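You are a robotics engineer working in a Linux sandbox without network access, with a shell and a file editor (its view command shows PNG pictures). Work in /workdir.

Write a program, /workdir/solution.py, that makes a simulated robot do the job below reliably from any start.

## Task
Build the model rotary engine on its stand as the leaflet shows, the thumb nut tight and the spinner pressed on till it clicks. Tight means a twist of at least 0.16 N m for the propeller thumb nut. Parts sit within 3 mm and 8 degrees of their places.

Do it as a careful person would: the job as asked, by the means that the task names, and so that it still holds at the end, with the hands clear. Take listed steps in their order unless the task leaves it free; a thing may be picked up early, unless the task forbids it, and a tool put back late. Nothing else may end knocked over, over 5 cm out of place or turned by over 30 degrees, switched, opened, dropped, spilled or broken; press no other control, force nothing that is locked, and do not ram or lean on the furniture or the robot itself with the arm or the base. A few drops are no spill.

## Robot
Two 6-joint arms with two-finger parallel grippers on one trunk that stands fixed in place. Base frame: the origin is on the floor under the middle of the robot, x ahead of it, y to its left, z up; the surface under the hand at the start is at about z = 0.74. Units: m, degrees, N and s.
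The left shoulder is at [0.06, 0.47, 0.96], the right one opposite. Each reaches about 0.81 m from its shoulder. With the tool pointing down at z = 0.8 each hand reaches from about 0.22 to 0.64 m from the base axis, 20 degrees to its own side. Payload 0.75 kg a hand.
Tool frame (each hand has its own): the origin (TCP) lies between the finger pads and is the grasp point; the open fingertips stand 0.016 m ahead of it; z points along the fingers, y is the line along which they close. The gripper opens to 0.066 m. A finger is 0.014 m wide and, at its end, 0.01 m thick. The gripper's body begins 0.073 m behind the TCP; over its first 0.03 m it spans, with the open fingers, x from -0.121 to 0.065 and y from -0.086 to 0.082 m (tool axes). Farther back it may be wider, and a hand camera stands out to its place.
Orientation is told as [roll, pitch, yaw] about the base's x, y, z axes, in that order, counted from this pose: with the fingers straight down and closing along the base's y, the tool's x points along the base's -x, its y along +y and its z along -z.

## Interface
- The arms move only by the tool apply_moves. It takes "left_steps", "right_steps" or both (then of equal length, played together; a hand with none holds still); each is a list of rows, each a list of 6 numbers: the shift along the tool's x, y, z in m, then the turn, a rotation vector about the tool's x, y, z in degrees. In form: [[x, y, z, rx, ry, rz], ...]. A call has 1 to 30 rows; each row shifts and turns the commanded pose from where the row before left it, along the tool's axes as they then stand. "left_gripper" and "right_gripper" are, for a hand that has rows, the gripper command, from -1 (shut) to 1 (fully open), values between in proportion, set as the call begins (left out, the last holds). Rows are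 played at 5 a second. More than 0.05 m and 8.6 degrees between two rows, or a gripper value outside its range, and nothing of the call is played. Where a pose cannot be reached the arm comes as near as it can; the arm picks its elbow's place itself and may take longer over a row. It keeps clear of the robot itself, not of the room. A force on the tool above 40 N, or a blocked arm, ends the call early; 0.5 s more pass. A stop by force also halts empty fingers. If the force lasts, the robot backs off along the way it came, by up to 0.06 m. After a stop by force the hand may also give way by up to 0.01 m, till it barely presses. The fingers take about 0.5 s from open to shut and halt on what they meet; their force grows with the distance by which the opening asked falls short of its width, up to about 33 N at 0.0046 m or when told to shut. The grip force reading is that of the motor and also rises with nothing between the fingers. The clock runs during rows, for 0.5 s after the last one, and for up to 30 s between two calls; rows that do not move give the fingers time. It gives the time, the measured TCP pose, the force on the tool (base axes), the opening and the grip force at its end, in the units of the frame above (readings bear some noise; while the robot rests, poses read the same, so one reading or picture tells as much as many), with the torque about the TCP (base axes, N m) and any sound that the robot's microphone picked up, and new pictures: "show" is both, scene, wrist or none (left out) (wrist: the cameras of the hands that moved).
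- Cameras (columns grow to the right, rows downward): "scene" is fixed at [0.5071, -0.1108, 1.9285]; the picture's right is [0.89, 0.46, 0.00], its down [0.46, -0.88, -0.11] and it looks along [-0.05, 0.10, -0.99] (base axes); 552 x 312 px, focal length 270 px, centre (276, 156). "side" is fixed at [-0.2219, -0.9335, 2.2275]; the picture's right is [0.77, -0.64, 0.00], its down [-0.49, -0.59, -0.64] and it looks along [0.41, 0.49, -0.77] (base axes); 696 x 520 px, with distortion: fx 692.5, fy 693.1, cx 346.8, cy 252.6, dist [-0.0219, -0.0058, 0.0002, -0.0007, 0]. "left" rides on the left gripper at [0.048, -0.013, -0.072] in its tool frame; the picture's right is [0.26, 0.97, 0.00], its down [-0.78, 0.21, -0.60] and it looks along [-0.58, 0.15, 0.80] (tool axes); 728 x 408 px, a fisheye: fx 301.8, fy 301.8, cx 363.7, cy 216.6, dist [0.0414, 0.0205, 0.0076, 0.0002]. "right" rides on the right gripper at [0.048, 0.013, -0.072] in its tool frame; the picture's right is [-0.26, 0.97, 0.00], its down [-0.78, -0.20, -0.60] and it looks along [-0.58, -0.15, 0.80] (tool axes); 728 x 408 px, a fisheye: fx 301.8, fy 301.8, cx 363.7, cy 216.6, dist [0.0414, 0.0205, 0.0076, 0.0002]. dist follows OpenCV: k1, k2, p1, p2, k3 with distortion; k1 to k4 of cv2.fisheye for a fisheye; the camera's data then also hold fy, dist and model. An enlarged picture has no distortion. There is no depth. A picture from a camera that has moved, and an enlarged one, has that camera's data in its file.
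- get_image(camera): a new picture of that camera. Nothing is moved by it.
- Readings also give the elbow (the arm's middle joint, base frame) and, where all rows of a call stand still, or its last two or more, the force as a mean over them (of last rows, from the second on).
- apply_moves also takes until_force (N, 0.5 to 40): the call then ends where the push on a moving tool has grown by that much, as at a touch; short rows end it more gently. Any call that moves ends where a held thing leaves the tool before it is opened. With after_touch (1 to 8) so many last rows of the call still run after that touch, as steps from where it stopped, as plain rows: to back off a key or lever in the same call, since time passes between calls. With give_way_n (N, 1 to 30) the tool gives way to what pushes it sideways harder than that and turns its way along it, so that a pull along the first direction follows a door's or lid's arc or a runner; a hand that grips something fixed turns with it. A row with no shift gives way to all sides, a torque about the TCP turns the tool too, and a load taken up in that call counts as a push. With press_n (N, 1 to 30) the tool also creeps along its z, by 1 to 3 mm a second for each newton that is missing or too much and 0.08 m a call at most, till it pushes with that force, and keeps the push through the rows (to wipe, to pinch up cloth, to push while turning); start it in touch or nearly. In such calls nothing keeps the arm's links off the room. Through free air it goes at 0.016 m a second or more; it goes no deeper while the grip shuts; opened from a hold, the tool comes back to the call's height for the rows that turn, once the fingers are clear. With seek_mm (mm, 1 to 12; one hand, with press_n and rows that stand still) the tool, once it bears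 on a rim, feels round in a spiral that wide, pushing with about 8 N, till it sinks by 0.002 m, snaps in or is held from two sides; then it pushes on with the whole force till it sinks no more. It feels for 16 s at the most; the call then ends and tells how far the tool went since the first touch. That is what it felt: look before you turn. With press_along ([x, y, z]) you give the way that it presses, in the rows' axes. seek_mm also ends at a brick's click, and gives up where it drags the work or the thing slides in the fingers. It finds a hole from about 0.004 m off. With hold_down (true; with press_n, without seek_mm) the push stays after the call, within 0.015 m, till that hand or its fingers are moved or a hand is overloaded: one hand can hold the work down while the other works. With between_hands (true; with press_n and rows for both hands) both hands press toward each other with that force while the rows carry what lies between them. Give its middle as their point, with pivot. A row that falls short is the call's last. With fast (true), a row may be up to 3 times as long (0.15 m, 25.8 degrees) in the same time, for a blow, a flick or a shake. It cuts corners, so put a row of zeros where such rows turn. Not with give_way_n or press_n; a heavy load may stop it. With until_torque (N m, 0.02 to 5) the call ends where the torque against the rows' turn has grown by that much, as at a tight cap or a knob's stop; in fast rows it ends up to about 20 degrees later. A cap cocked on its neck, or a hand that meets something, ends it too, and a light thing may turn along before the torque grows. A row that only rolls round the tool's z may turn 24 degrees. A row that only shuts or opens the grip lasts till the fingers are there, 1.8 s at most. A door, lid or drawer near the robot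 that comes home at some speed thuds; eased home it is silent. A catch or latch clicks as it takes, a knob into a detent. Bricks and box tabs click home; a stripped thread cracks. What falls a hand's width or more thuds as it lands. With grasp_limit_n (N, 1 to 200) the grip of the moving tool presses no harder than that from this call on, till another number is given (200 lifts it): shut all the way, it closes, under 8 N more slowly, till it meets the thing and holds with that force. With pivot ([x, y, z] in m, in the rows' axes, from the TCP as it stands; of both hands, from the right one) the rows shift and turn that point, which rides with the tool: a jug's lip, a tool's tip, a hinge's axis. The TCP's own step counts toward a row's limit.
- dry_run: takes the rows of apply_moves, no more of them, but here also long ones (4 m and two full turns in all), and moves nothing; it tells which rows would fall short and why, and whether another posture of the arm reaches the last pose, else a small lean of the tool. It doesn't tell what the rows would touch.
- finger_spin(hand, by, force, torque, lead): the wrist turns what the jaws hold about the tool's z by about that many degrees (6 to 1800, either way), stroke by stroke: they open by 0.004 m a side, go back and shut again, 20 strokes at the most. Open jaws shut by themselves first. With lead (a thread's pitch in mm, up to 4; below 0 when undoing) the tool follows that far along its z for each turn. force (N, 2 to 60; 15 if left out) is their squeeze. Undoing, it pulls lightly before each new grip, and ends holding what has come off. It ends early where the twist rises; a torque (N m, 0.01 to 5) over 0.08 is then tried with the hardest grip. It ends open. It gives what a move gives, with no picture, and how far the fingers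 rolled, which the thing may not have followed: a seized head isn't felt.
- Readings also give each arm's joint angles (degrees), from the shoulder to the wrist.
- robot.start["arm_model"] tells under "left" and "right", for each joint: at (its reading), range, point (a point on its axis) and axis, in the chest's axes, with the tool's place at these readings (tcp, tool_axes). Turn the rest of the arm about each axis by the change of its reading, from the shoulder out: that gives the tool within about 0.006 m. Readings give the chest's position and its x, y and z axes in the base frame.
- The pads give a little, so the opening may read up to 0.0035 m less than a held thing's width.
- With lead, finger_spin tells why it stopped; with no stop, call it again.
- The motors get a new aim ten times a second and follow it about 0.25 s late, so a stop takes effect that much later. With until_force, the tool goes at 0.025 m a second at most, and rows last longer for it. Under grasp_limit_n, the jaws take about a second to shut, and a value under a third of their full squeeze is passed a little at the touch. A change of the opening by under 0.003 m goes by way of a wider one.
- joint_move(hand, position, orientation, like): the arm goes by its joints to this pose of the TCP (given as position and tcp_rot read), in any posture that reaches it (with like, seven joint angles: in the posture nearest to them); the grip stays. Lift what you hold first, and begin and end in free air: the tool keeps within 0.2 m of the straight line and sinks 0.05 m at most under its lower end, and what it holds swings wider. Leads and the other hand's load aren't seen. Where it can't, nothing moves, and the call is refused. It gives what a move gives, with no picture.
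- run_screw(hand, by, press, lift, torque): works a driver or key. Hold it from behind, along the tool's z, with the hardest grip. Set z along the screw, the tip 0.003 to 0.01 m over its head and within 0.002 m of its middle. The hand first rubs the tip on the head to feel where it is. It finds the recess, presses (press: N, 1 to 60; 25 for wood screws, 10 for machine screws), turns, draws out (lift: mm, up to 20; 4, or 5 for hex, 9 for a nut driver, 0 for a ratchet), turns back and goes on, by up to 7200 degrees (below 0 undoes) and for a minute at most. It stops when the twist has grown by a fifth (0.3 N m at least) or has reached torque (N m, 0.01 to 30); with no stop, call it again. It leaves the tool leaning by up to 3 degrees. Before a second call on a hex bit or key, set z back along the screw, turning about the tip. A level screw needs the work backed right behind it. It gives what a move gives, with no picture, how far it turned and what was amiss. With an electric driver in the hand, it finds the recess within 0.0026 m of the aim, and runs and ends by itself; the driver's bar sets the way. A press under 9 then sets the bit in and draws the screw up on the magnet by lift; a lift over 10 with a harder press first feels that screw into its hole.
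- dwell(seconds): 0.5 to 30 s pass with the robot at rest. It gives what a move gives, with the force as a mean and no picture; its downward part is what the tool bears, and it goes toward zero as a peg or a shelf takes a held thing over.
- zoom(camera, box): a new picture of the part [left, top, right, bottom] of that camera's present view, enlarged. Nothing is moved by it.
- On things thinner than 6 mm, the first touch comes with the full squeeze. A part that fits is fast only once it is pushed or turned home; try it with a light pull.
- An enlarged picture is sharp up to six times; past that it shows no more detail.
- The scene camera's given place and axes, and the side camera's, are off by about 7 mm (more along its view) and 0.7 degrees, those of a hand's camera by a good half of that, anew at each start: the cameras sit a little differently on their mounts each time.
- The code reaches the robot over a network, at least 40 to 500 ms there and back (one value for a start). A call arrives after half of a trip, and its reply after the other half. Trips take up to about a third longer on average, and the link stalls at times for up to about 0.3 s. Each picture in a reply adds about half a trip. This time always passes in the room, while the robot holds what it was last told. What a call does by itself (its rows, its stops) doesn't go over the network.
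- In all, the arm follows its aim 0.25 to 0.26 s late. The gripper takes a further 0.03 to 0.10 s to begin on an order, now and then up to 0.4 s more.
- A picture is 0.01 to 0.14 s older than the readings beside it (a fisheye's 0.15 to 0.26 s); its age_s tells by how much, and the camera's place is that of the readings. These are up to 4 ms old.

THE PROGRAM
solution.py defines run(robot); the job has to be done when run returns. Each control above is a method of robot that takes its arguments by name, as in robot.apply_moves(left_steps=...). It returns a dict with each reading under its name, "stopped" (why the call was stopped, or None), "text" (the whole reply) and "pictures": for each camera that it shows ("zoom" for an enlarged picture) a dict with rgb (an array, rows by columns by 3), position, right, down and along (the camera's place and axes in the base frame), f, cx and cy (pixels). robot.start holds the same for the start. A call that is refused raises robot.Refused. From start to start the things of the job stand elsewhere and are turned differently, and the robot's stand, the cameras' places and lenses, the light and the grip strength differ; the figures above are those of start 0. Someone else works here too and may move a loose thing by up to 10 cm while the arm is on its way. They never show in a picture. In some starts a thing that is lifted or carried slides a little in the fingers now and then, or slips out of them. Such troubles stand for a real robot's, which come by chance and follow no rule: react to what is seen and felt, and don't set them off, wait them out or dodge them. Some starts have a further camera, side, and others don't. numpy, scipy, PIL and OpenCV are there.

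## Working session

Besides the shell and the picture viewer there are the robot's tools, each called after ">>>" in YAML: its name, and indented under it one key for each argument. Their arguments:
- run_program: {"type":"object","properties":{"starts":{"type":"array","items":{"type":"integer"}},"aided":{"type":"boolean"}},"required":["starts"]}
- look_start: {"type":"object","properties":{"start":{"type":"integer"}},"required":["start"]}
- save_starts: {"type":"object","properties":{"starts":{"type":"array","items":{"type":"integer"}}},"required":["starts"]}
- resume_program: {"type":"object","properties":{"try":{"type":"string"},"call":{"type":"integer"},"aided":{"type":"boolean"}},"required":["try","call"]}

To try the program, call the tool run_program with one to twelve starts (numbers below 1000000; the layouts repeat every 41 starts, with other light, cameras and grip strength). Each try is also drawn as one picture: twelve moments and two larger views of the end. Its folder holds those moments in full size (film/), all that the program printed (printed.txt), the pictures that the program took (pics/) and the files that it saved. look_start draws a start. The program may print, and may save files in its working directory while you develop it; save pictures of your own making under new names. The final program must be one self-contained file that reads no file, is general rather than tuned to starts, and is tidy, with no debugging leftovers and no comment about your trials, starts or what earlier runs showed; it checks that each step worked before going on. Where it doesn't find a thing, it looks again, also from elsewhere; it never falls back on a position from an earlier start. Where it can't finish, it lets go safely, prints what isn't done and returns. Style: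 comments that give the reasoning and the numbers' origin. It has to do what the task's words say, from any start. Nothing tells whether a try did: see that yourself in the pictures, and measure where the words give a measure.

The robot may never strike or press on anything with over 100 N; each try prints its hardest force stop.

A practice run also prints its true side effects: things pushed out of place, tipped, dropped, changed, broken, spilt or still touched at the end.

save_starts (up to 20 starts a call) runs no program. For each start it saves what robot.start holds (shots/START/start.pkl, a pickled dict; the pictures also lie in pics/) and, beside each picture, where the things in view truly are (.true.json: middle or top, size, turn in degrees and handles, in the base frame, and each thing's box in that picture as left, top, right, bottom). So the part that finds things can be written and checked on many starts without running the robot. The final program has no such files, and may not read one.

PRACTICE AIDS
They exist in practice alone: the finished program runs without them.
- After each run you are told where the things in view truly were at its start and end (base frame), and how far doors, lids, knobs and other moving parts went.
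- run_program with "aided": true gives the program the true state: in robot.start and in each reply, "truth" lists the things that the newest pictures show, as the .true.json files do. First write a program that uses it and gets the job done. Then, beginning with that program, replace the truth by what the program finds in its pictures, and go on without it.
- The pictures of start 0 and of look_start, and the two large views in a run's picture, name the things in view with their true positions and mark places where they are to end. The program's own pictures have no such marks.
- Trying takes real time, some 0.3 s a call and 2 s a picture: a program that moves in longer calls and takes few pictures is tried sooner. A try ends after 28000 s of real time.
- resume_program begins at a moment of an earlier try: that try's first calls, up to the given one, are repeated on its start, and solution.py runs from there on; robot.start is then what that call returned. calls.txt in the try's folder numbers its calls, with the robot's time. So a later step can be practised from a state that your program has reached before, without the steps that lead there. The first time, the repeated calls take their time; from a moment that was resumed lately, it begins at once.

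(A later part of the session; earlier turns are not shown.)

```bash
cd /workdir && cat src/d_shape.py src/e_parts.py src/f_survey.py
```

```text
from c_arm import *

# ---------------------------------------------------------------- edge models, and fitting them to pictures


def square_to(axis):
    """Two unit vectors square to an axis and to each other."""
    u = unit(np.cross(axis, Y if abs(axis[1]) < 0.9 else X))
    return u, np.cross(axis, u)


class Shape:
    """A thing as the camera sees it: its sharp edges, its round flanks, and convex solids that hide what is behind.

    The methods that build it take millimetres.
    """

    def __init__(self):
        self.points, self.tangents, self.weights = np.zeros((0, 3)), np.zeros((0, 3)), np.zeros(0)
        self.flanks = []        # both ends, both radii, weight
        self.solids = []        # planes (outward normal, offset), middle, radius, corners

    def _edge(self, points, tangents, weight):
        self.points = np.r_[self.points, points * MM]
        self.tangents = np.r_[self.tangents, unit(tangents)]
        self.weights = np.r_[self.weights, np.full(len(points), weight)]

    def circle(self, centre, radius, axis=Z, weight=1.0, count=None):
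        count = count or int(np.clip(4 * radius, 16, 120))
        u, v = square_to(axis)
        a = (np.arange(count)[:, None] + 0.5) * 2 * np.pi / count
        self._edge(centre + radius * (u * np.cos(a) + v * np.sin(a)), v * np.cos(a) - u * np.sin(a), weight)

    def lines(self, corners, closed=False, weight=1.0, spacing=1.2):
        corners = np.asarray(corners, float)
        for a, b in zip(corners, np.roll(corners, -1, 0) if closed else corners[1:]):
            count = max(1, int(norm(b - a) / spacing))
            self._edge(a + np.outer((np.arange(count) + 0.5) / count, b - a), np.tile(b - a, (count, 1)), weight)

    def solid(self, corners):
        corners = np.asarray(corners, float) * MM
        planes = np.unique(np.round(ConvexHull(corners).equations, 6), axis=0)
        middle = (corners.min(0) + corners.max(0)) / 2
        self.solids.append((planes, middle, norm(corners - middle).max(), corners))

    def round(self, a, b, radius, radius_b=None, rims=(1.0, 1.0), flank=1.0, solid=True):
        """A cylinder or cone from a to b; rims and flank are the weights of its edges."""
        a, b = np.asarray(a, float), np.asarray(b, float)
        radii, axis = (radius, radius if radius_b is None else radius_b), unit(b - a)
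        for end, r, weight in zip((a, b), radii, rims):
            if weight:
                self.circle(end, r, axis, weight)
        if flank:
            self.flanks.append((a * MM, b * MM, radii[0] * MM, radii[1] * MM, flank))
        if solid:
            u, v = square_to(axis)
            angles = np.linspace(0, 2 * np.pi, 8 if radius < 5 else 16 if radius < 15 else 32, endpoint=False)[:, None]
            ring = u * np.cos(angles) + v * np.sin(angles)
            self.solid(np.r_[a + radii[0] * ring, b + radii[1] * ring])

    def block(self, low, high, weight=1.0):
        corners = np.array([[x, y, z] for x in (low[0], high[0]) for y in (low[1], high[1]) for z in (low[2], high[2])])
        for i in range(8):
            for bit in (1, 2, 4):
                if weight and not i & bit:
                    self.lines(corners[[i, i | bit]], weight=weight)
        self.solid(corners)

    def add(self, other, T=np.eye(4), edges=True):
        """Takes in another shape at a pose; without its edges it only hides things."""
        R = T[:3, :3]
        if edges:
            self.points = np.r_[self.points, apply(T, other.points)]
            self.tangents = np.r_[self.tangents, other.tangents @ R.T]
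            self.weights = np.r_[self.weights, other.weights]
            self.flanks += [(apply(T, a), apply(T, b), *rest) for a, b, *rest in other.flanks]
        for planes, middle, radius, corners in other.solids:
            normals = planes[:, :3] @ R.T
            self.solids.append((np.c_[normals, planes[:, 3] - normals @ T[:3, 3]], apply(T, middle), radius,
                                apply(T, corners)))
        return self

    def cloud(self, spacing=2.5 * MM):
        """Points spread over the solids' outer faces."""
        points = []
        for *_, corners in self.solids:
            for a, b, c in corners[ConvexHull(corners).simplices]:
                n = int(max(norm(a - b), norm(b - c), norm(c - a)) / spacing) + 1
                i, j = np.triu_indices(n + 1)
                points.append(a + np.outer(i / n, b - a) + np.outer(1 - j / n, c - a))
        points = np.concatenate(points)
        points = points[np.argsort(-norm(points - points.mean(0)))]      # of near neighbours, keep the outermost
        points = points[np.unique(np.floor(points / spacing), axis=0, return_index=True)[1]]
        return points[self.distances(points) > -1 * MM]

    def distances(self, points, beyond=0.03):
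        """How far each point lies outside the solids, at the least; below zero inside."""
        distance = np.full(len(points), beyond)
        for planes, middle, radius, _ in self.solids:
            offset = points - middle
            near = np.nonzero(np.einsum('ij,ij->i', offset, offset) < (radius + beyond) ** 2)[0]
            if len(near):
                distance[near] = np.minimum(distance[near], (planes[:, :3] @ points[near].T + planes[:, 3:]).max(0))
        return distance

    def outline(self, eye):
        """Points, tangents and weights of all edges, with the flanks as they are seen from a point."""
        points, tangents, weights = [self.points], [self.tangents], [self.weights]
        for a, b, ra, rb, weight in self.flanks:
            length = norm(b - a)
            axis = (b - a) / length
            height = (eye - a) @ axis
            out = eye - a - height * axis
            cosine = (ra + (rb - ra) * height / length) / max(norm(out), 1e-6)
            if abs(cosine) < 0.95:
                count = int(np.clip(length / (1.5 * MM), 2, 24))
                for sign in (1, -1):
                    n = cosine * unit(out) + sign * np.sqrt(1 - cosine ** 2) * np.cross(axis, unit(out))
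                    run = b + rb * n - a - ra * n
                    points.append(a + ra * n + np.outer((np.arange(count) + 0.5) / count, run))
                    tangents.append(np.tile(unit(run), (count, 1)))
                    weights.append(np.full(count, weight))
        return np.concatenate(points), np.concatenate(tangents), np.concatenate(weights)

    def hides(self, points, eye, grown=-0.12 * MM):
        """Which points are hidden from the eye by the solids, each grown by a margin."""
        hidden = np.zeros(len(points), bool)
        to_eye = eye - points
        way = unit(to_eye)
        for planes, middle, radius, _ in self.solids:
            near = np.nonzero(~hidden & (norm(np.cross(middle - points, way)) < radius + grown))[0]
            if len(near):
                start = points[near] @ planes[:, :3].T + planes[:, 3] - grown
                rate = to_eye[near] @ planes[:, :3].T
                cut = -start / np.where(np.abs(rate) < 1e-12, 1e-12, rate)
                enters, leaves = np.where(rate < 0, cut, 0).max(1), np.where(rate >= 0, cut, 1).min(1)
                hidden[near] = np.maximum(enters, 0) < np.minimum(leaves, 1)
        return hidden


def seen_edges(view, shape, T, cover=None):
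    """The edges of a shape at pose T in the camera's frame that the picture can show.

    cover is a shape in the camera's frame that may hide some of them.
    """
    eye = inv(T)[:3, 3]
    points, tangents, weights = shape.outline(eye)
    keep = np.nonzero(view.inside(view.project(apply(T, points)), 3) & (apply(T, points)[:, 2] > 0.02)
                      & (norm(np.cross(tangents, unit(points - eye))) > 0.2))[0]
    keep = keep[~shape.hides(points[keep], eye)]
    if cover is not None:
        keep = keep[~cover.hides(apply(T, points[keep]), np.zeros(3), 0.0)]
    return points[keep], tangents[keep], weights[keep]


def edge_pixels(view, T, points, tangents):
    """The edge points in the picture, and the unit normals of the edges there."""
    p = apply(T, points)
    pixels = view.project(p)
    along = unit(view.project(p + 1e-4 * tangents @ T[:3, :3].T) - pixels)
    return pixels, along[:, ::-1] * [-1, 1]


def edges_near(view, pixels, normals, reach):
    """For each point, the offsets and strengths (0 to 1) of up to three edges within reach along its normal."""
    level = int(np.clip(np.log2(reach / 6), 0, 3))
    scale, steps = 2 ** level, int(np.ceil(reach / 2 ** level)) + 1
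    grid = ((pixels + 0.5) / scale - 0.5)[:, None] + normals[:, None] * np.arange(-steps, steps + 1)[:, None]
    gx, gy, light = (cv2.remap(g, grid.astype(np.float32), None, cv2.INTER_LINEAR) for g in view.slopes(level))
    nx, ny = normals.T[:, :, None, None]
    across, along = norm(gx * nx + gy * ny), norm(gy * nx - gx * ny)
    left, middle, right = across[:, :-2], across[:, 1:-1], across[:, 2:]
    peak = (middle > left) & (middle >= right) & (along[:, 1:-1] < 0.6 * middle)
    strength = np.where(peak, middle ** 2 / (middle ** 2 + (EDGE_SLOPE * light[:, 1:-1]) ** 2 + 1e-9), 0)
    offset = np.arange(1 - steps, steps) + 0.5 * (left - right) / np.minimum(left - 2 * middle + right, -1e-9)
    best = np.argsort(-strength, 1)[:, :3]
    return np.take_along_axis(offset, best, 1) * scale, np.take_along_axis(strength, best, 1)


EDGE_SLOPE = 0.03       # change of log brightness per pixel at which an edge counts half


def edge_terms(view, T, edges, found, width):
    """Normal equations that pull a shape at T (camera frame) onto the edges found, and the weight that fits."""
    points, _, weights = edges
    pixels, normals, offsets, strengths = found
    p = apply(T, points)
    misses = np.sum((view.project(p) - pixels) * normals, 1)[:, None] - offsets
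    votes = strengths / (1 + (misses / width) ** 2) ** 2
    best = np.argmax(votes, 1)[:, None]
    miss, vote = np.take_along_axis(misses, best, 1)[:, 0], np.take_along_axis(votes, best, 1)[:, 0] * weights
    slope = np.c_[normals, -np.sum(normals * p[:, :2], 1) / p[:, 2]] * (view.f / p[:, 2:])
    J = np.c_[slope, np.cross(p - T[:3, 3], slope)]
    # Neighbouring points share their errors, so each counts as no better than a pixel.
    w = vote / max(width, 1.0) ** 2
    return (J.T * w) @ J, (J.T * w) @ miss, vote


def fit_shape(view, shape, T, spread, reach=3 * MM, cover=None, prior=None):
    """Refines the pose T of a shape in the camera's frame.

    spread is the 6 x 6 covariance of the prior (T unless given), reach how far off T may be.
    Returns the pose, the information that the picture gave, and the share of the edges that was found.
    """
    prior, firm = T if prior is None else prior, np.linalg.inv(spread)
    pixel = norm(T[:3, 3]) / view.f
    least = max(4.0, 0.6 * MM / pixel)
    reach = max(reach / pixel, least)
    while True:
        edges = seen_edges(view, shape, T, cover)
        if len(edges[0]) < 12:
            return T, np.zeros((6, 6)), 0.0
        pixels, normals = edge_pixels(view, T, *edges[:2])
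        found = (pixels, normals, *edges_near(view, pixels, normals, reach))
        for width in np.array([0.6, 0.45, 0.3, 0.25]) * reach:
            H, g, vote = edge_terms(view, T, edges, found, width)
            T = nudged(T, -np.linalg.solve(H + firm, g + firm @ gap(prior, T)))
        if reach <= least:
            return T, H, edge_terms(view, T, edges, found, least / 2)[2].sum() / edges[2].sum()
        reach = max(reach * 0.5, least)


def share_seen(view, shape, T, width=1 * MM, cover=None):
    """The share of a shape's edges that the picture shows within about this width, without any fitting."""
    edges = seen_edges(view, shape, T, cover)
    if len(edges[0]) < 12:
        return 0.0
    pixels, normals = edge_pixels(view, T, *edges[:2])
    width = max(width * view.f / norm(T[:3, 3]), 2.0)
    offsets, strengths = edges_near(view, pixels, normals, 2 * width)
    return (strengths / (1 + (offsets / width) ** 2) ** 2).max(1) @ edges[2] / edges[2].sum()


def spread_of(shift, lean, axes=np.eye(3)):
    """A pose covariance from spreads along and about three axes (the columns)."""
    B = np.kron(np.eye(2), axes)
    return B @ np.diag(np.r_[np.broadcast_to(shift, 3), np.broadcast_to(lean, 3)] ** 2) @ B.T
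from d_shape import *

# ---------------------------------------------------------------- the kit and the hand
# Sizes are in millimetres, measured on enlarged pictures against the mat's grid.
# A disc's frame lies in the middle of its underside, with x toward one of its holes.

BORE, HOLE, HOLE_CIRCLE = 4.35, 2.32, 14
SHAFT_TOP, THREAD_START, ROD_TOP = 153, 121, 93.5
NINTHS = np.arange(9) * 40 * DEG


def disc(radius, height, holes=False, bevel=0.0, foot=0.5):
    shape = Shape()
    shape.round([0, 0, 0], [0, 0, height - bevel], radius, rims=(foot, 0.5 if bevel else 1), flank=0.7)
    if bevel:
        shape.circle([0, 0, height], radius - bevel, weight=0.7)
    bores(shape, height, holes)
    return shape


def bores(shape, height, holes):
    shape.circle([0, 0, height], BORE, weight=1.5, count=24)
    for angle in NINTHS[::3] if holes else ():
        shape.circle(HOLE_CIRCLE * radial(angle) + Z * height, HOLE, weight=1.5)


def stand_shape():
    shape = Shape()
    shape.round([0, 0, 0], [0, 0, 14], 65, rims=(0.5, 1))
    shape.round([0, 0, 14], [0, 0, 26], 24, rims=(0.3, 0.7))
    shape.round([0, 0, 26], [0, 0, SHAFT_TOP - 2], 4, rims=(0, 0), flank=2)
    shape.round([0, 0, SHAFT_TOP - 2], [0, 0, SHAFT_TOP], 4, 3, rims=(0.5, 1.5), flank=0)
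    for foot in HOLE_CIRCLE * radial(NINTHS[::3]):
        shape.round(foot + Z * 26, foot + Z * (ROD_TOP - 2.5), 2, rims=(0, 0), flank=1.5)
        shape.round(foot + Z * (ROD_TOP - 2.5), foot + Z * ROD_TOP, 2, 1, rims=(0, 0.5), flank=0)
    return shape


def ring_shape():
    shape = Shape()
    shape.round([0, 0, 0], [0, 0, 11.4], 25.9, rims=(0.8, 0.5), solid=False)
    shape.circle([0, 0, 12], 25.3, weight=0.5)
    shape.round([0, 0, 0], [0, 0, 12], 16.4, rims=(0.7, 1), flank=0, solid=False)
    for angle in np.arange(0, 360, 30) * DEG:
        piece = np.r_[25.9 * radial(angle + np.arange(3) * 15 * DEG), 17.1 * radial(angle + np.array([0, 30]) * DEG)]
        shape.solid(np.r_[piece, piece + Z * 12])
    return shape


def intake_shape():
    shape = disc(23, 16, holes=True)
    for out in radial(NINTHS):
        shape.round(23 * out + Z * 3.5, 66 * out + Z * 3.5, 2.3, rims=(0, 0), flank=0.3)
        shape.round(66 * out + Z * 3.5, 72.5 * out + Z * 7, 2.3, rims=(0, 0), flank=0)
        shape.round(73 * out + Z * 7, 74 * out + Z * 13.5, 2.35, rims=(0, 0.6), flank=0)
    return shape


def crankcase_shape():
    """Nine faces, each with a T-slot that is open at the top."""
    shape, half = Shape(), 33 * np.tan(20 * DEG)
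    slot = [(33, 4.38), (29, 4.38), (29, 7.2), (24.6, 7.2)]
    for angle in NINTHS:
        R = turn(Z * angle).T
        rim = [(33, half)] + slot + [(x, -y) for x, y in slot[::-1]] + [(33, -half)]
        shape.lines(np.c_[rim, np.full(len(rim), 20)] @ R, spacing=1.0)
        shape.lines(np.array([[33, -half, 0], [33, half, 0]]) @ R, weight=0.3)
        shape.lines(np.array([[33, -4.38, 20], [33, -4.38, 4], [33, 4.38, 4], [33, 4.38, 20]]) @ R, weight=0.5, spacing=1.5)
    corners = 33 / np.cos(20 * DEG) * radial(NINTHS + 20 * DEG)
    shape.solid(np.r_[corners, corners + Z * 20])
    bores(shape, 20, True)
    return shape


def cylinder_shape(fins=True):
    """Its frame lies on its axis at the flange's back, with x toward the head and z along the rocker post."""
    shape = Shape()
    shape.block([0, -6.8, -7.9], [3.5, 6.8, 7.9], 1.2)
    shape.block([3.9, -3.8, -7.8], [8.2, 3.8, 7.8], 0.7)
    shape.round([8.2, 0, 0], [10.4, 0, 0], 9.8)
    shape.round([10.4, 0, 0], [49.7, 0, 0], 7.8, rims=(0, 0), flank=0.7)
    if fins:
        for x in 18 + 2.39 * np.arange(13):
            shape.round([x, 0, 0], [x + 0.85, 0, 0], 10.3, rims=(0.2, 0.2), flank=0.5)
    else:
        shape.round([18, 0, 0], [47.6, 0, 0], 10.2, rims=(0.5, 0.3), flank=1.5)
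    shape.round([49.7, 0, 0], [52.7, 0, 0], 9.4, 8.4, rims=(0.4, 0.7))
    shape.block([49.8, -1.5, 6], [53.4, 1.5, 17.7], 1.5)
    shape.round([53, 0, 0], [60.5, 0, 0], 1.4, rims=(0, 0))
    return shape


def cover_shape():
    shape = disc(32.5, 10, holes=True, foot=0.3)
    for out in radial(NINTHS):
        shape.circle(28 * out + Z * 11.2, 1.9, weight=0.25)
    return shape


def push_rod_shape():
    shape = disc(21, 14, holes=True)
    for out in radial(NINTHS):
        shape.round(21 * out + Z * 2, 79.5 * out + Z * 2, 1.1, rims=(0, 0), flank=0.25)
    return shape


def propeller_shape():
    """The blades lie along x and are twisted: their leading edge is the higher one."""
    shape = disc(17, 14)
    sections = [(17, 9.3, 9.0, 3), (28, 8, 8, 4.5), (50, 12.5, 11.7, 5), (78, 15.7, 14.3, 4.5), (104, 14.8, 13.6, 3.5),
                (122, 9.3, 8.5, 2), (130, 3.3, 2.2, 0.5)]
    for R in (np.eye(3), turn(Z * np.pi)):
        leading = np.array([[x, front, 7 + rise] for x, front, _, rise in sections]) @ R
        trailing = np.array([[x, -back, 7 - rise] for x, _, back, rise in sections]) @ R
        shape.lines(np.r_[leading, trailing[::-1]], weight=0.3, spacing=3)
        for i in range(len(sections) - 1):
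            corners = np.r_[leading[i:i + 2], trailing[i:i + 2]]
            shape.solid(np.r_[corners - Z * 1.5, corners + Z * 0.1])
    return shape


def spinner_shape():
    shape = Shape()
    shape.round([0, 0, 0], [0, 0, 7.5], 11.05)
    angles = np.radians([0, 15, 30, 45, 60, 80])
    for (r0, z0), (r1, z1) in zip(*[np.c_[11.05 * np.cos(a), 7.5 + 15 * np.sin(a)] for a in (angles[:-1], angles[1:])]):
        shape.round([0, 0, z0], [0, 0, z1], r0, r1, rims=(0, 0), flank=0.7)
    return shape


def peg_shape(radius, height):
    shape = Shape()
    shape.round([0, 0, 0], [0, 0, height], radius, rims=(0.5, 0), flank=1)
    shape.round([0, 0, height], [0, 0, height + 0.5], radius, radius - 0.8, rims=(0, 1), flank=0, solid=False)
    if radius > 5:      # a pedestal carries a pin
        shape.round([0, 0, height], [0, 0, height + 7], 3.4, rims=(0, 0), flank=0.5)
    return shape


class Kind:
    """A kind of thing. It looks the same after a turn by 1/fold of a circle; fold 0 means round.

    radius and height are its hub's, seat the height of its underside in the finished model.
    """

    def __init__(self, name, shape, colour, radius, height, fold=0, seat=None, sketch=None):
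        self.name, self.shape, self.sketch, self.colour, self.fold = name, shape, sketch or shape, colour, fold
        self.radius, self.height, self.seat = radius * MM, height * MM, seat and seat * MM
        self.cloud = self.sketch.cloud(2.5 * MM if radius < 50 else 3.5 * MM)


STAND = Kind('stand', stand_shape(), 'dark', 65, 14, 3)
RING = Kind('mounting ring', ring_shape(), 'red', 26, 12, 0, 26)
INTAKE = Kind('intake pipe ring', intake_shape(), 'copper', 23, 16, 3, 38)
CRANKCASE = Kind('crankcase', crankcase_shape(), 'steel', 33, 20, 3, 54)
CYLINDER = Kind('cylinder', cylinder_shape(), 'dark', 10.5, 10.5, 1, sketch=cylinder_shape(fins=False))
COVER = Kind('crankcase cover', cover_shape(), 'steel', 32.5, 10, 3, 74)
PUSH_RODS = Kind('push rod ring', push_rod_shape(), 'steel', 21, 14, 3, 84)
BOSS = Kind('propeller boss', disc(18.9, 10, bevel=0.5, foot=0.8), 'dark', 19, 10, 0, 98)
PROPELLER = Kind('propeller', propeller_shape(), 'wood', 17, 14, 2, 108)
WASHER = Kind('washer', disc(18, 4, bevel=0.5, foot=0.3), 'steel', 18, 4, 0, 122)
NUT = Kind('thumb nut', disc(15.1, 11), 'brass', 15, 11, 0, 126)
SPINNER = Kind('spinner', spinner_shape(), 'steel', 11, 7.5, 0, 140)
PEG = Kind('peg', peg_shape(3.5, 8), 'pine', 3.5, 8)
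PEDESTAL = Kind('pedestal', peg_shape(9, 9), 'pine', 9, 9)

TIP = 15 * MM           # the fingertips' edge lies this far ahead of the TCP
TIP_WIDTH = 10.4 * MM


def finger_shape():
    """The finger on the +y side, when shut: a wedge that widens and thickens toward its root."""
    shape = Shape()
    inner = [[5.2, 0, 15], [16.7, 3.4, -19.3], [29, 7, -62]]
    outer = [[4.7, 2.3, 15], [13.5, 17.7, -19.3], [29, 27, -62]]
    shape.lines([inner[1], inner[0], np.multiply(inner[0], [-1, 1, 1]), np.multiply(inner[1], [-1, 1, 1])], spacing=0.7)
    for i in (0, 1):
        side = np.array(inner[i:i + 2] + outer[i:i + 2])
        shape.solid(np.r_[side, side * [-1, 1, 1]])
    return shape


def body_shape(side):
    """The rest of the hand: the rail, the motor housing, the fisheye camera and the dummy camera opposite it."""
    shape, y = Shape(), -13 if side == 'left' else 13
    shape.solid([[x * w, s * 78, z] for x in (-1, 1) for s in (-1, 1) for w, z in ((24, -72), (35, -102))])
    for low, high in (([-30, -50, -76], [30, 50, -60]), ([-38, -42, -230], [38, 42, -100]),
                      ([38, y - 14, -103], [65, y + 14, -74]), ([-122, -23, -145], [-61, 23, -94]),
                      ([-70, -23, -135], [-35, 23, -86])):
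        shape.block(low, high, 0)
    return shape


FINGER = finger_shape()
BODIES = {side: body_shape(side) for side in ('left', 'right')}


def fingers_shape(opening):
    return Shape().add(FINGER, pose(Y * opening / 2)).add(FINGER, pose(-Y * opening / 2, turn(Z * np.pi)))
from e_parts import *

# ---------------------------------------------------------------- the first look round

TABLE = -9 * MM                         # the table's top against the mat's
MAT_SIZE = np.array([0.36, 0.86])
MAT_HEIGHT = 0.749                      # "about 0.74" and the mat's thickness; the grid then tells it exactly


def hand_down(position, yaw=0.0, pitch=0.0):
    return pose(position, turn(Z * yaw) @ turn(-Y * pitch) @ HAND_DOWN)


def find_mat(pictures):
    """The middle of the mat, roughly, from the room's cameras: where a box of its size holds most green."""
    pitch = 0.01
    x, y = np.arange(-0.1, 1.1, pitch), np.arange(-1.0, 1.0, pitch)
    points = np.stack(np.broadcast_arrays(x[:, None], y, MAT_HEIGHT), -1)
    votes = np.zeros(points.shape[:2], np.float32)
    for picture in pictures:
        pixels = to_pixels(picture, apply(inv(camera_pose(picture)), points)).reshape(*votes.shape, 2)
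        green = is_mat(cv2.blur(picture['rgb'], (3, 3))).astype(np.float32)
        votes += cv2.remap(green - 0.3, pixels.astype(np.float32), None, cv2.INTER_LINEAR)
    score = cv2.blur(votes, tuple(int(n) | 1 for n in MAT_SIZE[::-1] / pitch))
    i, j = np.unravel_index(np.argmax(score), score.shape)
    return np.array([x[i], y[j], 0]) if score[i, j] > 0.2 else None


def wide_view(arm):
    """The open space ahead of the fingers, about 50 degrees across."""
    return arm.zoom([205, 0, 485, 280] if arm.side == 'right' else [243, 0, 523, 280])
```

```bash
cd /workdir && cat src/g_find.py src/h_bench.py solution.py dev2.py data.py t6.py
```

```text
from f_survey import *

# ---------------------------------------------------------------- finding things in pictures

# Colours against the mat's in the same picture, which takes out the light and the camera's cast:
# log(red / green), log(blue / green), their spreads, and the range of log(green).
COLOURS = {'steel': (0.28, 0.21, 0.10, 0.10, 0.15, 1.5), 'dark': (0.28, 0.20, 0.10, 0.10, -3, -0.2),
           'red': (1.0, 0.09, 0.22, 0.12, -1.2, 0.3), 'copper': (0.85, -0.36, 0.18, 0.2, -0.9, 0.5),
           'wood': (0.65, 0.03, 0.22, 0.10, -0.8, 0.35), 'brass': (0.42, -0.7, 0.15, 0.3, -0.4, 1.0),
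           'pine': (0.52, -0.25, 0.10, 0.14, -0.2, 0.8)}
MAT_COLOUR = np.array([100.0, 128.0, 101.0])       # for a picture with no mat in it
VIEW_ERROR = spread_of(0.3 * MM, 0.3 * DEG)        # what a single picture gets wrong, however sharp it is


def likeness(view, rgb, colour):
    """How well pixels of a view match a named colour, from 0 to 1. Polished metal may glare white."""
    if not hasattr(view, 'mat_colour'):
        pixels = view.rgb[::4, ::4].reshape(-1, 3)
        green = pixels[is_mat(pixels)]
        view.mat_colour = np.median(green, 0) if len(green) > 500 else MAT_COLOUR
    tone = np.log((rgb + 4.0) / (view.mat_colour + 4))
    u, v, du, dv, low, high = COLOURS[colour]
    light = tone[..., 1]
    match = np.exp(-0.5 * (((tone[..., 0] - light - u) / du) ** 2 + ((tone[..., 2] - light - v) / dv) ** 2
                           + ((light - np.clip(light, low, high)) / 0.15) ** 2))
    return np.maximum(match, 0.6 * (rgb[..., :2].min(-1) > 240)) if colour in ('steel', 'brass') else match


def own_fingers(view):
    """The fingers in the camera's frame."""
    if not hasattr(view, 'fingers'):
        view.fingers = Shape().add(fingers_shape(view.opening), inv(view.pose) @ view.tool, edges=False)
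    return view.fingers


def shows(view, points):
    """Which points are in the picture and clear of the fingers."""
    p = apply(inv(view.pose), points)
    return view.inside(view.project(p), 2) & (p[:, 2] > 0.02) & ~own_fingers(view).hides(p, np.zeros(3), 2 * MM)


def colours_at(view, points):
    pixels = np.clip(view.project(apply(inv(view.pose), points)), 0, view.size - 1).astype(int)
    return view.rgb[pixels[:, 1], pixels[:, 0]]


class Thing:
    """A thing's pose in the mat's frame, with its covariance."""

    def __init__(self, kind, T, spread):
        self.kind, self.pose, self.spread = kind, T, spread
        self.share = 0.0

    @property
    def middle(self):
        return apply(self.pose, [28 * MM, 0, 0] if self.kind is CYLINDER else Z * self.kind.height / 2)

    @property
    def tilt(self):
        return np.arccos(np.clip(self.pose[2, 2], -1, 1))

    def cloud(self):
        return apply(self.pose, self.kind.cloud)

    def measure(self, view, reach=3 * MM, others=(), shape=None):
        """Takes in one picture, as a Kalman filter does. Returns the share of the edges found."""
        to_camera, cover = inv(view.pose), Shape().add(own_fingers(view))
        for other in others:
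            cover.add(other.kind.sketch, to_camera @ other.pose, edges=False)
        B, prior = np.kron(np.eye(2), to_camera[:3, :3]), self.spread + VIEW_ERROR
        T, H, share = fit_shape(view, shape or self.kind.sketch, to_camera @ self.pose, B @ prior @ B.T, reach, cover)
        gain = self.spread @ np.linalg.inv(prior)
        learnt = prior - np.linalg.inv(np.linalg.inv(prior) + B.T @ H @ B)
        self.pose = nudged(self.pose, gain @ gap(self.pose, view.pose @ T))
        self.spread = self.spread - gain @ learnt @ gain.T
        return share

    def seen(self, views, T=None, width=1 * MM):
        T = self.pose if T is None else T
        return np.mean([share_seen(view, self.kind.sketch, inv(view.pose) @ T, width, own_fingers(view)) for view in views])

    def fit(self, views, reach=4 * MM):
        """Fits to several pictures, coarsely and then finely, and notes how much of the thing they show."""
        spread = self.spread
        for step in (reach, reach / 2):
            self.spread = spread
            for view in views:
                self.measure(view, step)
        self.share = self.seen(views, width=0.8 * MM)
        return self

    def colour_match(self, views):
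        kind = self.kind
        if kind is CYLINDER:
            points = apply(self.pose, np.outer(np.arange(12, 48), X) * MM)
        else:
            radius = {RING: 0.8, SPINNER: 0.35, PEG: 0.3}.get(kind, 0.6) * kind.radius
            points = apply(self.pose, radius * radial(np.arange(36) * 10 * DEG) + Z * kind.height)
        return np.mean([np.percentile(likeness(view, colours_at(view, points), kind.colour), 65) for view in views])


class Plan:
    """A view flattened onto a level plane, a millimetre to the pixel, for sliding templates over."""

    HEIGHT = 10 * MM

    def __init__(self, view, low, high):
        self.view = view
        rays = view.rays(view.size * [[0, 0], [0, 1], [1, 0], [1, 1]]) @ view.pose[:3, :3].T
        corners = view.pose[:2, 3] + rays[:, :2] * (view.pose[2, 3] - self.HEIGHT) / np.maximum(-rays[:, 2:], 0.4)
        self.origin = np.maximum(corners.min(0), low)
        count = np.maximum((np.minimum(corners.max(0), high) - self.origin) / MM, 8).astype(int)
        points = np.stack(np.broadcast_arrays(*np.ix_(*map(np.arange, count)), 0), -1) * MM + [*self.origin, self.HEIGHT]
        coarse = points[::4, ::4]
        valid = shows(view, coarse.reshape(-1, 3)).reshape(coarse.shape[:2]).astype(np.float32)
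        self.valid = cv2.erode(cv2.resize(valid, tuple(count[::-1])), np.ones((5, 5), np.uint8))
        blur = max(0.4 * view.f * MM / view.pose[2, 3], 0.5)
        self.rgb = cv2.remap(cv2.GaussianBlur(view.rgb, (0, 0), blur),
                             view.project(apply(inv(view.pose), points)).astype(np.float32), None, cv2.INTER_LINEAR)
        light = np.log(self.rgb.astype(np.float32) + 20)
        gx, gy = (cv2.Sobel(light, -1, i, 1 - i, scale=1 / 8) for i in (0, 1))
        power = (gx ** 2 + gy ** 2).sum(2) + 0.08 ** 2
        # Edges by twice their direction, so that dark on light and light on dark agree.
        self.edges = [part.sum(2) / power * self.valid for part in (gx ** 2 - gy ** 2, 2 * gx * gy)]
        self._colours = {}

    def mean(self, field, kernel):
        return cv2.filter2D(field, -1, (kernel / np.abs(kernel).sum()).astype(np.float32), borderType=cv2.BORDER_CONSTANT)

    def colour(self, name):
        if name not in self._colours:
            self._colours[name] = likeness(self.view, self.rgb, name).astype(np.float32) * self.valid
        return self._colours[name]

    def round_score(self, kind):
        radius = kind.radius / MM
        x, y = np.mgrid[(slice(-int(radius) - 8, int(radius) + 9),) * 2]
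        r, angle = np.hypot(x, y), 2 * np.arctan2(y, x)

        def circle(at):
            band = np.exp(-0.5 * ((r - at) / (0.5 + 0.02 * at)) ** 2)
            return 2 / np.pi * sum(self.mean(e, band * wave(angle)) for e, wave in zip(self.edges, (np.cos, np.sin)))

        inner = {RING: 16.4, SPINNER: 0, STAND: 0, PEG: 0, PEDESTAL: 0}.get(kind, BORE)
        face, colour = (r > inner + bool(inner)) & (r < radius * (0.6 if kind is SPINNER else 0.9)), self.colour(kind.colour)
        score = self.mean(colour, face * 1.0) - 0.7 * self.mean(colour, ((r > radius + 3) & (r < radius + 8)) * 1.0)
        return 0.4 * score + (0.4 * circle(radius) + 0.2 * circle(inner) if inner else 0.6 * circle(radius))

    def cylinder_score(self):
        """The best score over all directions, and that direction."""
        x, y = np.mgrid[-38:39, -38:39]
        angles, scores = np.arange(0, 180, 10) * DEG, []
        for angle in angles:
            along, across = np.abs(x * np.cos(angle) + y * np.sin(angle)), np.abs(y * np.cos(angle) - x * np.sin(angle))
            scores.append(sum(weight * self.mean(self.colour('dark'), 1.0 * mask) for weight, mask in (
                (1, (along < 25) & (across < 9)), (-1, (along < 25) & (across > 12) & (across < 17)),
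                (-0.4, (along > 29) & (along < 34) & (across < 9)))))
        return np.max(scores, 0), angles[np.argmax(scores, 0)]

    def peaks(self, kind, least):
        """Likely places of a kind, each as its score, the place of its top's middle, and a direction."""
        score, angle = self.cylinder_score() if kind is CYLINDER else (self.round_score(kind), None)
        eye, found = self.view.pose[:3, 3], []
        for i, j in zip(*np.nonzero((score > least) & (score >= cv2.dilate(score, np.ones((15, 15), np.uint8))))):
            ray = np.r_[self.origin + np.array([i, j]) * MM, self.HEIGHT] - eye
            found.append((score[i, j], eye, ray, 0 if angle is None else angle[i, j]))
        return found


ROLLS = np.radians([0, 45, -45, 90, -90, 122, -122])     # how a cylinder can lie: on a flat, or on its post
RESTING = spread_of([3 * MM, 3 * MM, 0.4 * MM], [0.4 * DEG, 0.4 * DEG, 5 * DEG])
LEANING = spread_of([4 * MM, 4 * MM, 5 * MM], [9 * DEG, 9 * DEG, 5 * DEG])


def best_turn(thing, views, angles, axis=Z, width=1.2 * MM):
    """Turns a thing about one of its axes by the angle at which the pictures show most of it."""
    thing.pose = max((thing.pose @ spun(axis * angle) for angle in angles), key=lambda T: thing.seen(views, T, width))


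def identify(kind, views, eye, ray, angle, floors):
    """The best fit of a kind that lies along a ray, either resting level on one of the floors or leaning."""
    tries = []
    for floor in floors:
        top = eye + ray * (floor + kind.height - eye[2]) / ray[2]
        if kind is CYLINDER:
            for way in (angle, angle + np.pi):
                thing = Thing(kind, pose(top - 27 * MM * radial(way), turn(Z * way)), RESTING)
                tries.append(thing.fit(views[:2]))
        else:
            thing = Thing(kind, pose(top - Z * kind.height), RESTING)
            if kind.fold:
                best_turn(thing, views[:2], np.arange(0, 360 / kind.fold, 3) * DEG, width=2 * MM)
            tries.append(thing.fit(views))
    best = max(tries, key=lambda thing: thing.share)
    if kind.fold == 3 and kind is not STAND:        # spokes and slots come every 40 degrees, the holes every 120
        best_turn(best, views, NINTHS[:3])
    if kind is CYLINDER:
        best_turn(best, views, ROLLS, X)
    best = Thing(kind, best.pose, RESTING).fit(views, 2 * MM)
    if kind in (STAND, PEG, PEDESTAL):
        return best
    leaning = [Thing(kind, best.pose, LEANING).fit(views, 6 * MM)]
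    if max(best.share, leaning[0].share) < 0.5:
        for way in (X, -X, Y, -Y):
            T = pose(best.middle) @ spun(best.pose[:3, :3] @ way * 16 * DEG) @ pose(-best.middle) @ best.pose
            leaning.append(Thing(kind, T, LEANING).fit(views, 4 * MM))
    leaning = max(leaning, key=lambda thing: thing.share)
    return leaning if leaning.share > best.share + 0.05 else best


def best_views(views, point, radius, count=3):
    """The views that show most of a round patch, the steepest and nearest first."""
    rim = point + radius * radial(np.arange(12) * 30 * DEG)
    shares = [shows(view, rim).mean() for view in views]
    ranked = sorted(zip(shares, views), key=lambda s: -s[0] + norm(s[1].pose[:3, 3] - point))
    return [view for share, view in ranked if share > 0.8 * max(shares) > 0][:count]
from g_find import *

# ---------------------------------------------------------------- what lies on the bench

# The most telling kinds come first, so that what they explain is not taken for something else.
KIT = {STAND: 1, RING: 1, INTAKE: 1, PROPELLER: 1, PUSH_RODS: 1, CRANKCASE: 1, COVER: 1, BOSS: 1, CYLINDER: 9,
       NUT: 1, WASHER: 1, SPINNER: 1, PEDESTAL: 3, PEG: 12}


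class Bench:
    """The mat, the leaflet behind it, and the things found."""

    def __init__(self, middle):
        self.middle = middle
        self.things = []

    def on_mat(self, point, margin=0.0):
        return np.all(np.abs(point - self.middle)[..., :2] < MAT_SIZE / 2 - margin, -1)

    def all(self, kind):
        return [thing for thing in self.things if thing.kind is kind]

    def plans(self, views):
        """Parts lie on the mat or just beside it; what lies farther off belongs to other work."""
        edge = MAT_SIZE / 2 + [0.07, 0.09]
        return [Plan(view, self.middle[:2] - edge, self.middle[:2] + edge) for view in views]

    def explained(self, point, kind):
        """Whether a thing already found lies at this place."""
        for thing in self.things:
            local = apply(inv(thing.pose), point)
            if thing.kind is CYLINDER:
                if norm(local[:2] - [np.clip(local[0], 0, 55 * MM), 0]) < 13 * MM or norm(point - thing.middle) < 15 * MM:
                    return True
            elif thing.kind not in (PEG, PEDESTAL) or kind in (PEG, PEDESTAL):
                if norm((point - thing.middle)[:2]) < thing.kind.radius + min(kind.radius, 10 * MM) / 2:
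                    return True
        return False

    def search(self, views, kinds=KIT):
        """Adds what the views show of the kinds that are not complete yet. Returns the things added."""
        plans, added = self.plans(views), []
        for kind in kinds:
            wanted = KIT[kind] - len(self.all(kind))
            if wanted <= 0:
                continue
            fits, tried = [], []
            for score, eye, ray, angle in sorted((p for plan in plans for p in plan.peaks(kind, 0.25)), key=lambda p: -p[0]):
                point = eye + ray
                if self.explained(point, kind) or any(norm(point - p) < max(kind.radius, 16 * MM) for p in tried):
                    continue
                tried.append(point)
                chosen = best_views(views, point, 30 * MM if kind is CYLINDER else kind.radius)
                floors = [0] + [TABLE] * (not self.on_mat(point, 10 * MM)) + [9 * MM] * (kind in (PROPELLER, WASHER, NUT))
                if chosen:
                    thing = identify(kind, chosen, eye, ray, angle, floors)
                    fits.append((thing.share * min(1, 0.1 + 1.3 * thing.colour_match(chosen)), thing))
                if sum(merit > 0.55 for merit, _ in fits) >= wanted or len(tried) >= wanted + 4:
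                    break
            for merit, thing in sorted(fits, key=lambda fit: -fit[0]):
                if merit > 0.3 and len(self.all(kind)) < KIT[kind] and not self.explained(thing.middle, kind):
                    thing.merit = merit
                    self.things.append(thing)
                    added.append(thing)
        return added
import sys,time; sys.path.insert(0,'/workdir')
from dev2 import *
from f_survey import *
def run(robot):
    pickle.dump(robot.start,open('start.pkl','wb'))
    mat=pose([0,0,0.749]); L,R=Arm(robot,'left',mat),Arm(robot,'right',mat)
    park=lambda a:down([0.27,0.45 if a is L else -0.45,0.25],0)
    for a in(L,R): a.jump(a.solve(park(a)))
    mid=find_mat([robot.get_image(camera='scene')['pictures']['scene']]+[robot.start['pictures'][k] for k in ('side',) if k in robot.start['pictures']]); P(mid)
    for a,sg in((R,-1),(L,1)):
        for dx,dy,sw in [(-.1,.38,40),(-.1,.19,-70),(-.1,0,0),(.1,0,30),(.1,.19,-40),(.1,.38,70)]:
            go(a,a.looking(mid+[dx,sg*dy,0],0.36,-sg*sw*DEG),still=3,learn=True)
            v=wide_view(a); ok=a.sight(v); keep(v,'survey',side=a.side,mid=mid); P(a.side,ok)
        ph=a.calibrate(); P(ph/MM,np.abs([gap(a.camera(q),C)/U for q,C,_ in a.sightings]).max(0))
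        go(a,down(mid+[-0.05,sg*0.3,0.2],0,15),still=3,opening=0.036)
        v=a.zoom_on(apply(a.tool(),[[0,y,z] for y in(-.025,.025) for z in (.02,-.015)])); keep(v,'fingers',side=a.side)
        go(a,park(a),opening=0.066)
    pickle.dump({a.side:(a.errors,a.sightings) for a in(L,R)},open('cal.pkl','wb'))
import sys,os,pickle; sys.path.insert(0,'/workdir/src')
from d_shape import *
np.set_printoptions(precision=2,suppress=True,linewidth=200)
def down(p,yaw=0,pitch=0,roll=0): return pose(p,turn(Z*yaw*DEG)@turn(-Y*pitch*DEG)@turn(X*roll*DEG)@HAND_DOWN)
LOG=[]
def keep(v,tag,**k):
    f='im%03d.jpg'%len(LOG); cv2.imwrite(f,v.rgb[...,::-1],[1,98,cv2.IMWRITE_JPEG_SAMPLING_FACTOR,cv2.IMWRITE_JPEG_SAMPLING_FACTOR_444])
    d={a:b for a,b in v.__dict__.items() if a!='rgb' and not a.startswith('_')}; d.update(k,tag=tag,file=os.path.abspath(f)); LOG.append(d); pickle.dump(LOG,open('views.pkl','wb'))
def views(run):
    out=[]
    for d in pickle.load(open(run+'/views.pkl','rb')):
        v=View.__new__(View); v.__dict__.update(d); v._lines=None; v._slopes={}; v.rgb=cv2.imread(d['file'])[...,::-1].copy(); out.append(v)
    return out
def ball(p,r): return np.array(p)+r*np.r_[np.eye(3),-np.eye(3)]
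def go(a,T,**k):
    path=a.line(T)
    if path is None: P('unreachable',T[:3,3]); return None
    a.follow(path,**k)
    if a.stopped: P('STOP',a.stopped)
    return True
def travel(a,T,z=0.22,**k):
    H=a.tool()
    if H[2,3]<z-0.02: go(a,shifted(H,Z*(z-H[2,3])))
    if T[2,3]<z-0.02: go(a,shifted(T,Z*(z-T[2,3])))
    return go(a,T,**k)
_out=[]
def P(*a):
    if not _out: _out.append(open('log.txt','w'))
    print(*a,file=_out[0],flush=True)
U=np.r_[[MM]*3,[DEG]*3]

import json
def view_png(f):
    p=json.load(open(f[:-4]+'.json')); p['rgb']=cv2.imread(f)[...,::-1].copy(); return View(p)
def ortho(v,C,T,ur,vr,res=0.1):
    """resample plane z=0 of pose T (world) over ranges in mm, with ruler"""
    u=np.arange(ur[0],ur[1],res); w=np.arange(vr[1],vr[0],-res); G=np.stack(np.meshgrid(u,w),-1)
    P=np.concatenate([G*MM,np.zeros(G.shape[:2]+(1,))],-1); px=v.project(apply(inv(C)@T,P)).astype(np.float32)
    o=cv2.remap(v.rgb,px,None,cv2.INTER_CUBIC)[...,::-1].copy(); st=5 if ur[1]-ur[0]<90 else 10
    for a in range(int(np.ceil(ur[0]/st)*st),int(ur[1]),st):
        x=int((a-ur[0])/res); cv2.putText(o,str(a),(x-6,o.shape[0]-4),0,0.35,(0,255,255),1)
        for b in range(int(np.ceil(vr[0]/st)*st),int(vr[1]),st):
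            y=int((vr[1]-b)/res); cv2.drawMarker(o,(x,y),(255,0,255),0,3); cv2.putText(o,str(b),(1,y+4),0,0.35,(0,255,255),1)
    return o
def on_plane(v,C,px,z=0):
    d=v.rays(px)@C[:3,:3].T; return C[:3,3]+d*((z-C[2,3])/d[...,2])[...,None]
def overlay(v,items,cover=None,im=None):
    im=v.rgb[...,::-1].copy() if im is None else im
    for k,(sh,T) in enumerate(items):
        e=seen_edges(v,sh,T,cover)
        if not len(e[0]): continue
        px,n=edge_pixels(v,T,*e[:2]); off,st=edges_near(v,px,n,4); ok=(st/(1+(off/2)**2)**2).max(1)>0.35
        for p,o in zip(px,ok): cv2.circle(im,tuple(np.int32(np.round(p*16))),20,[(255,255,0),(255,0,255),(0,255,255)][k%3] if o else (0,0,255),-1,cv2.LINE_AA,4)
    return im
from dev2 import *
from f_survey import *
from t4 import arms,mosaic
from sheet import sheet
import glob
S15=[0,2,4,5,11,13,14,17,22,31,37,39]
def load(s,run='015'):
    r='/workdir/runs/%s_start%d'%(run,s); A=arms(r+'/start.pkl'); cal=pickle.load(open(r+'/cal.pkl','rb')); V=views(r)
    for k,a in A.items(): a.errors,a.sightings=cal[k]; a.calibrated=True
    for v in V: v.pose=A[v.side].camera(v.q); v.tool=A[v.side].tool(v.q)
    return A,V
def truth(s):
    T={}
    for f in glob.glob('/workdir/shots/%d/pics/*.true.json'%(s%41)):
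        for t in json.load(open(f))['things']: T[(t['name'],tuple(t['centre']))]=t
    return list(T.values())
def tie(A,V):
    from h_bench import Bench,STAND
    p={}
    for side in A:
        b=Bench(V[0].mid); b.search([v for v in V if v.side==side and v.tag=='survey'],[STAND]); p[side]=b.things[0].pose[:3,3]
    d=p['right']-p['left']; sq=np.round(d/GRID)*GRID*[1,1,0]; a=A['left']
    a.sightings=[(q,shifted(C,sq),S) for q,C,S in a.sightings]; a.errors[6:9]+=sq; a.refit(); a.refit()
    for v in V: v.pose=A[v.side].camera(v.q); v.tool=A[v.side].tool(v.q); v.__dict__.pop('fingers',None)
    return d-sq
NAMES={'mounting ring':'mounting ring','intake pipe ring':'intake pipe ring','crankcase':'crankcase','finned cylinder':'cylinder','crankcase cover':'crankcase cover','push rod ring':'push rod ring','propeller boss':'propeller boss','wooden propeller':'propeller'}
from data import *
from h_bench import *
import time,sys
for s in map(int,sys.argv[1:]):
    A,V=load(s); t0=time.time(); d=tie(A,V); V=[v for v in V if v.tag=='survey']; b=Bench(V[0].mid); b.search(V); dt=time.time()-t0
    pickle.dump([(t.kind.name,t.pose,t.spread,t.merit) for t in b.things],open('v/things%d.pkl'%s,'wb'))
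    Tt=truth(s); ring=[t for t in Tt if t['name']=='mounting ring'][0]; off=b.all(RING)[0].middle-ring['centre']; o=[]
    for t in Tt:
        c=np.array(t['centre'])+off; cs=[x for x in b.things if x.kind.name==NAMES[t['name']]]
        cen=lambda x:apply(x.pose,[0.027,0,0.0036]) if x.kind is CYLINDER else x.middle
        x=min(cs,key=lambda x:norm(cen(x)-c)) if cs else None
        if x is None or norm(cen(x)-c)>0.015: o.append('MISS %s t%d'%(t['name'],t['tilt'])); continue
        e=(cen(x)-c)/MM; dy=wrap(heading(x.pose)-t['yaw']*DEG,2*np.pi/x.kind.fold)/DEG if x.kind.fold else 0
        if norm(e[:2])>2 or abs(e[2])>2.5 or abs(dy)>3 or abs(x.tilt/DEG-t['tilt'])>4: o.append('%s %s yaw%d t%d/%d m%.2f'%(t['name'][:14],e.round(),dy,x.tilt/DEG,t['tilt'],x.merit))
    print(s,'%.0fs'%dt,'tie',d/MM,'minmerit %.2f'%min(t.merit for t in b.things if t.kind not in(PEG,PEDESTAL)),' '.join('%s:%s'%(k.name[:4],','.join('%.2f/z%d/t%d'%(t.merit,t.pose[2,3]/MM,t.tilt/DEG) for t in b.all(k))) for k in(NUT,WASHER,SPINNER)),len(b.all(PEDESTAL)),len(b.all(PEG)),'\n   ',o)
```

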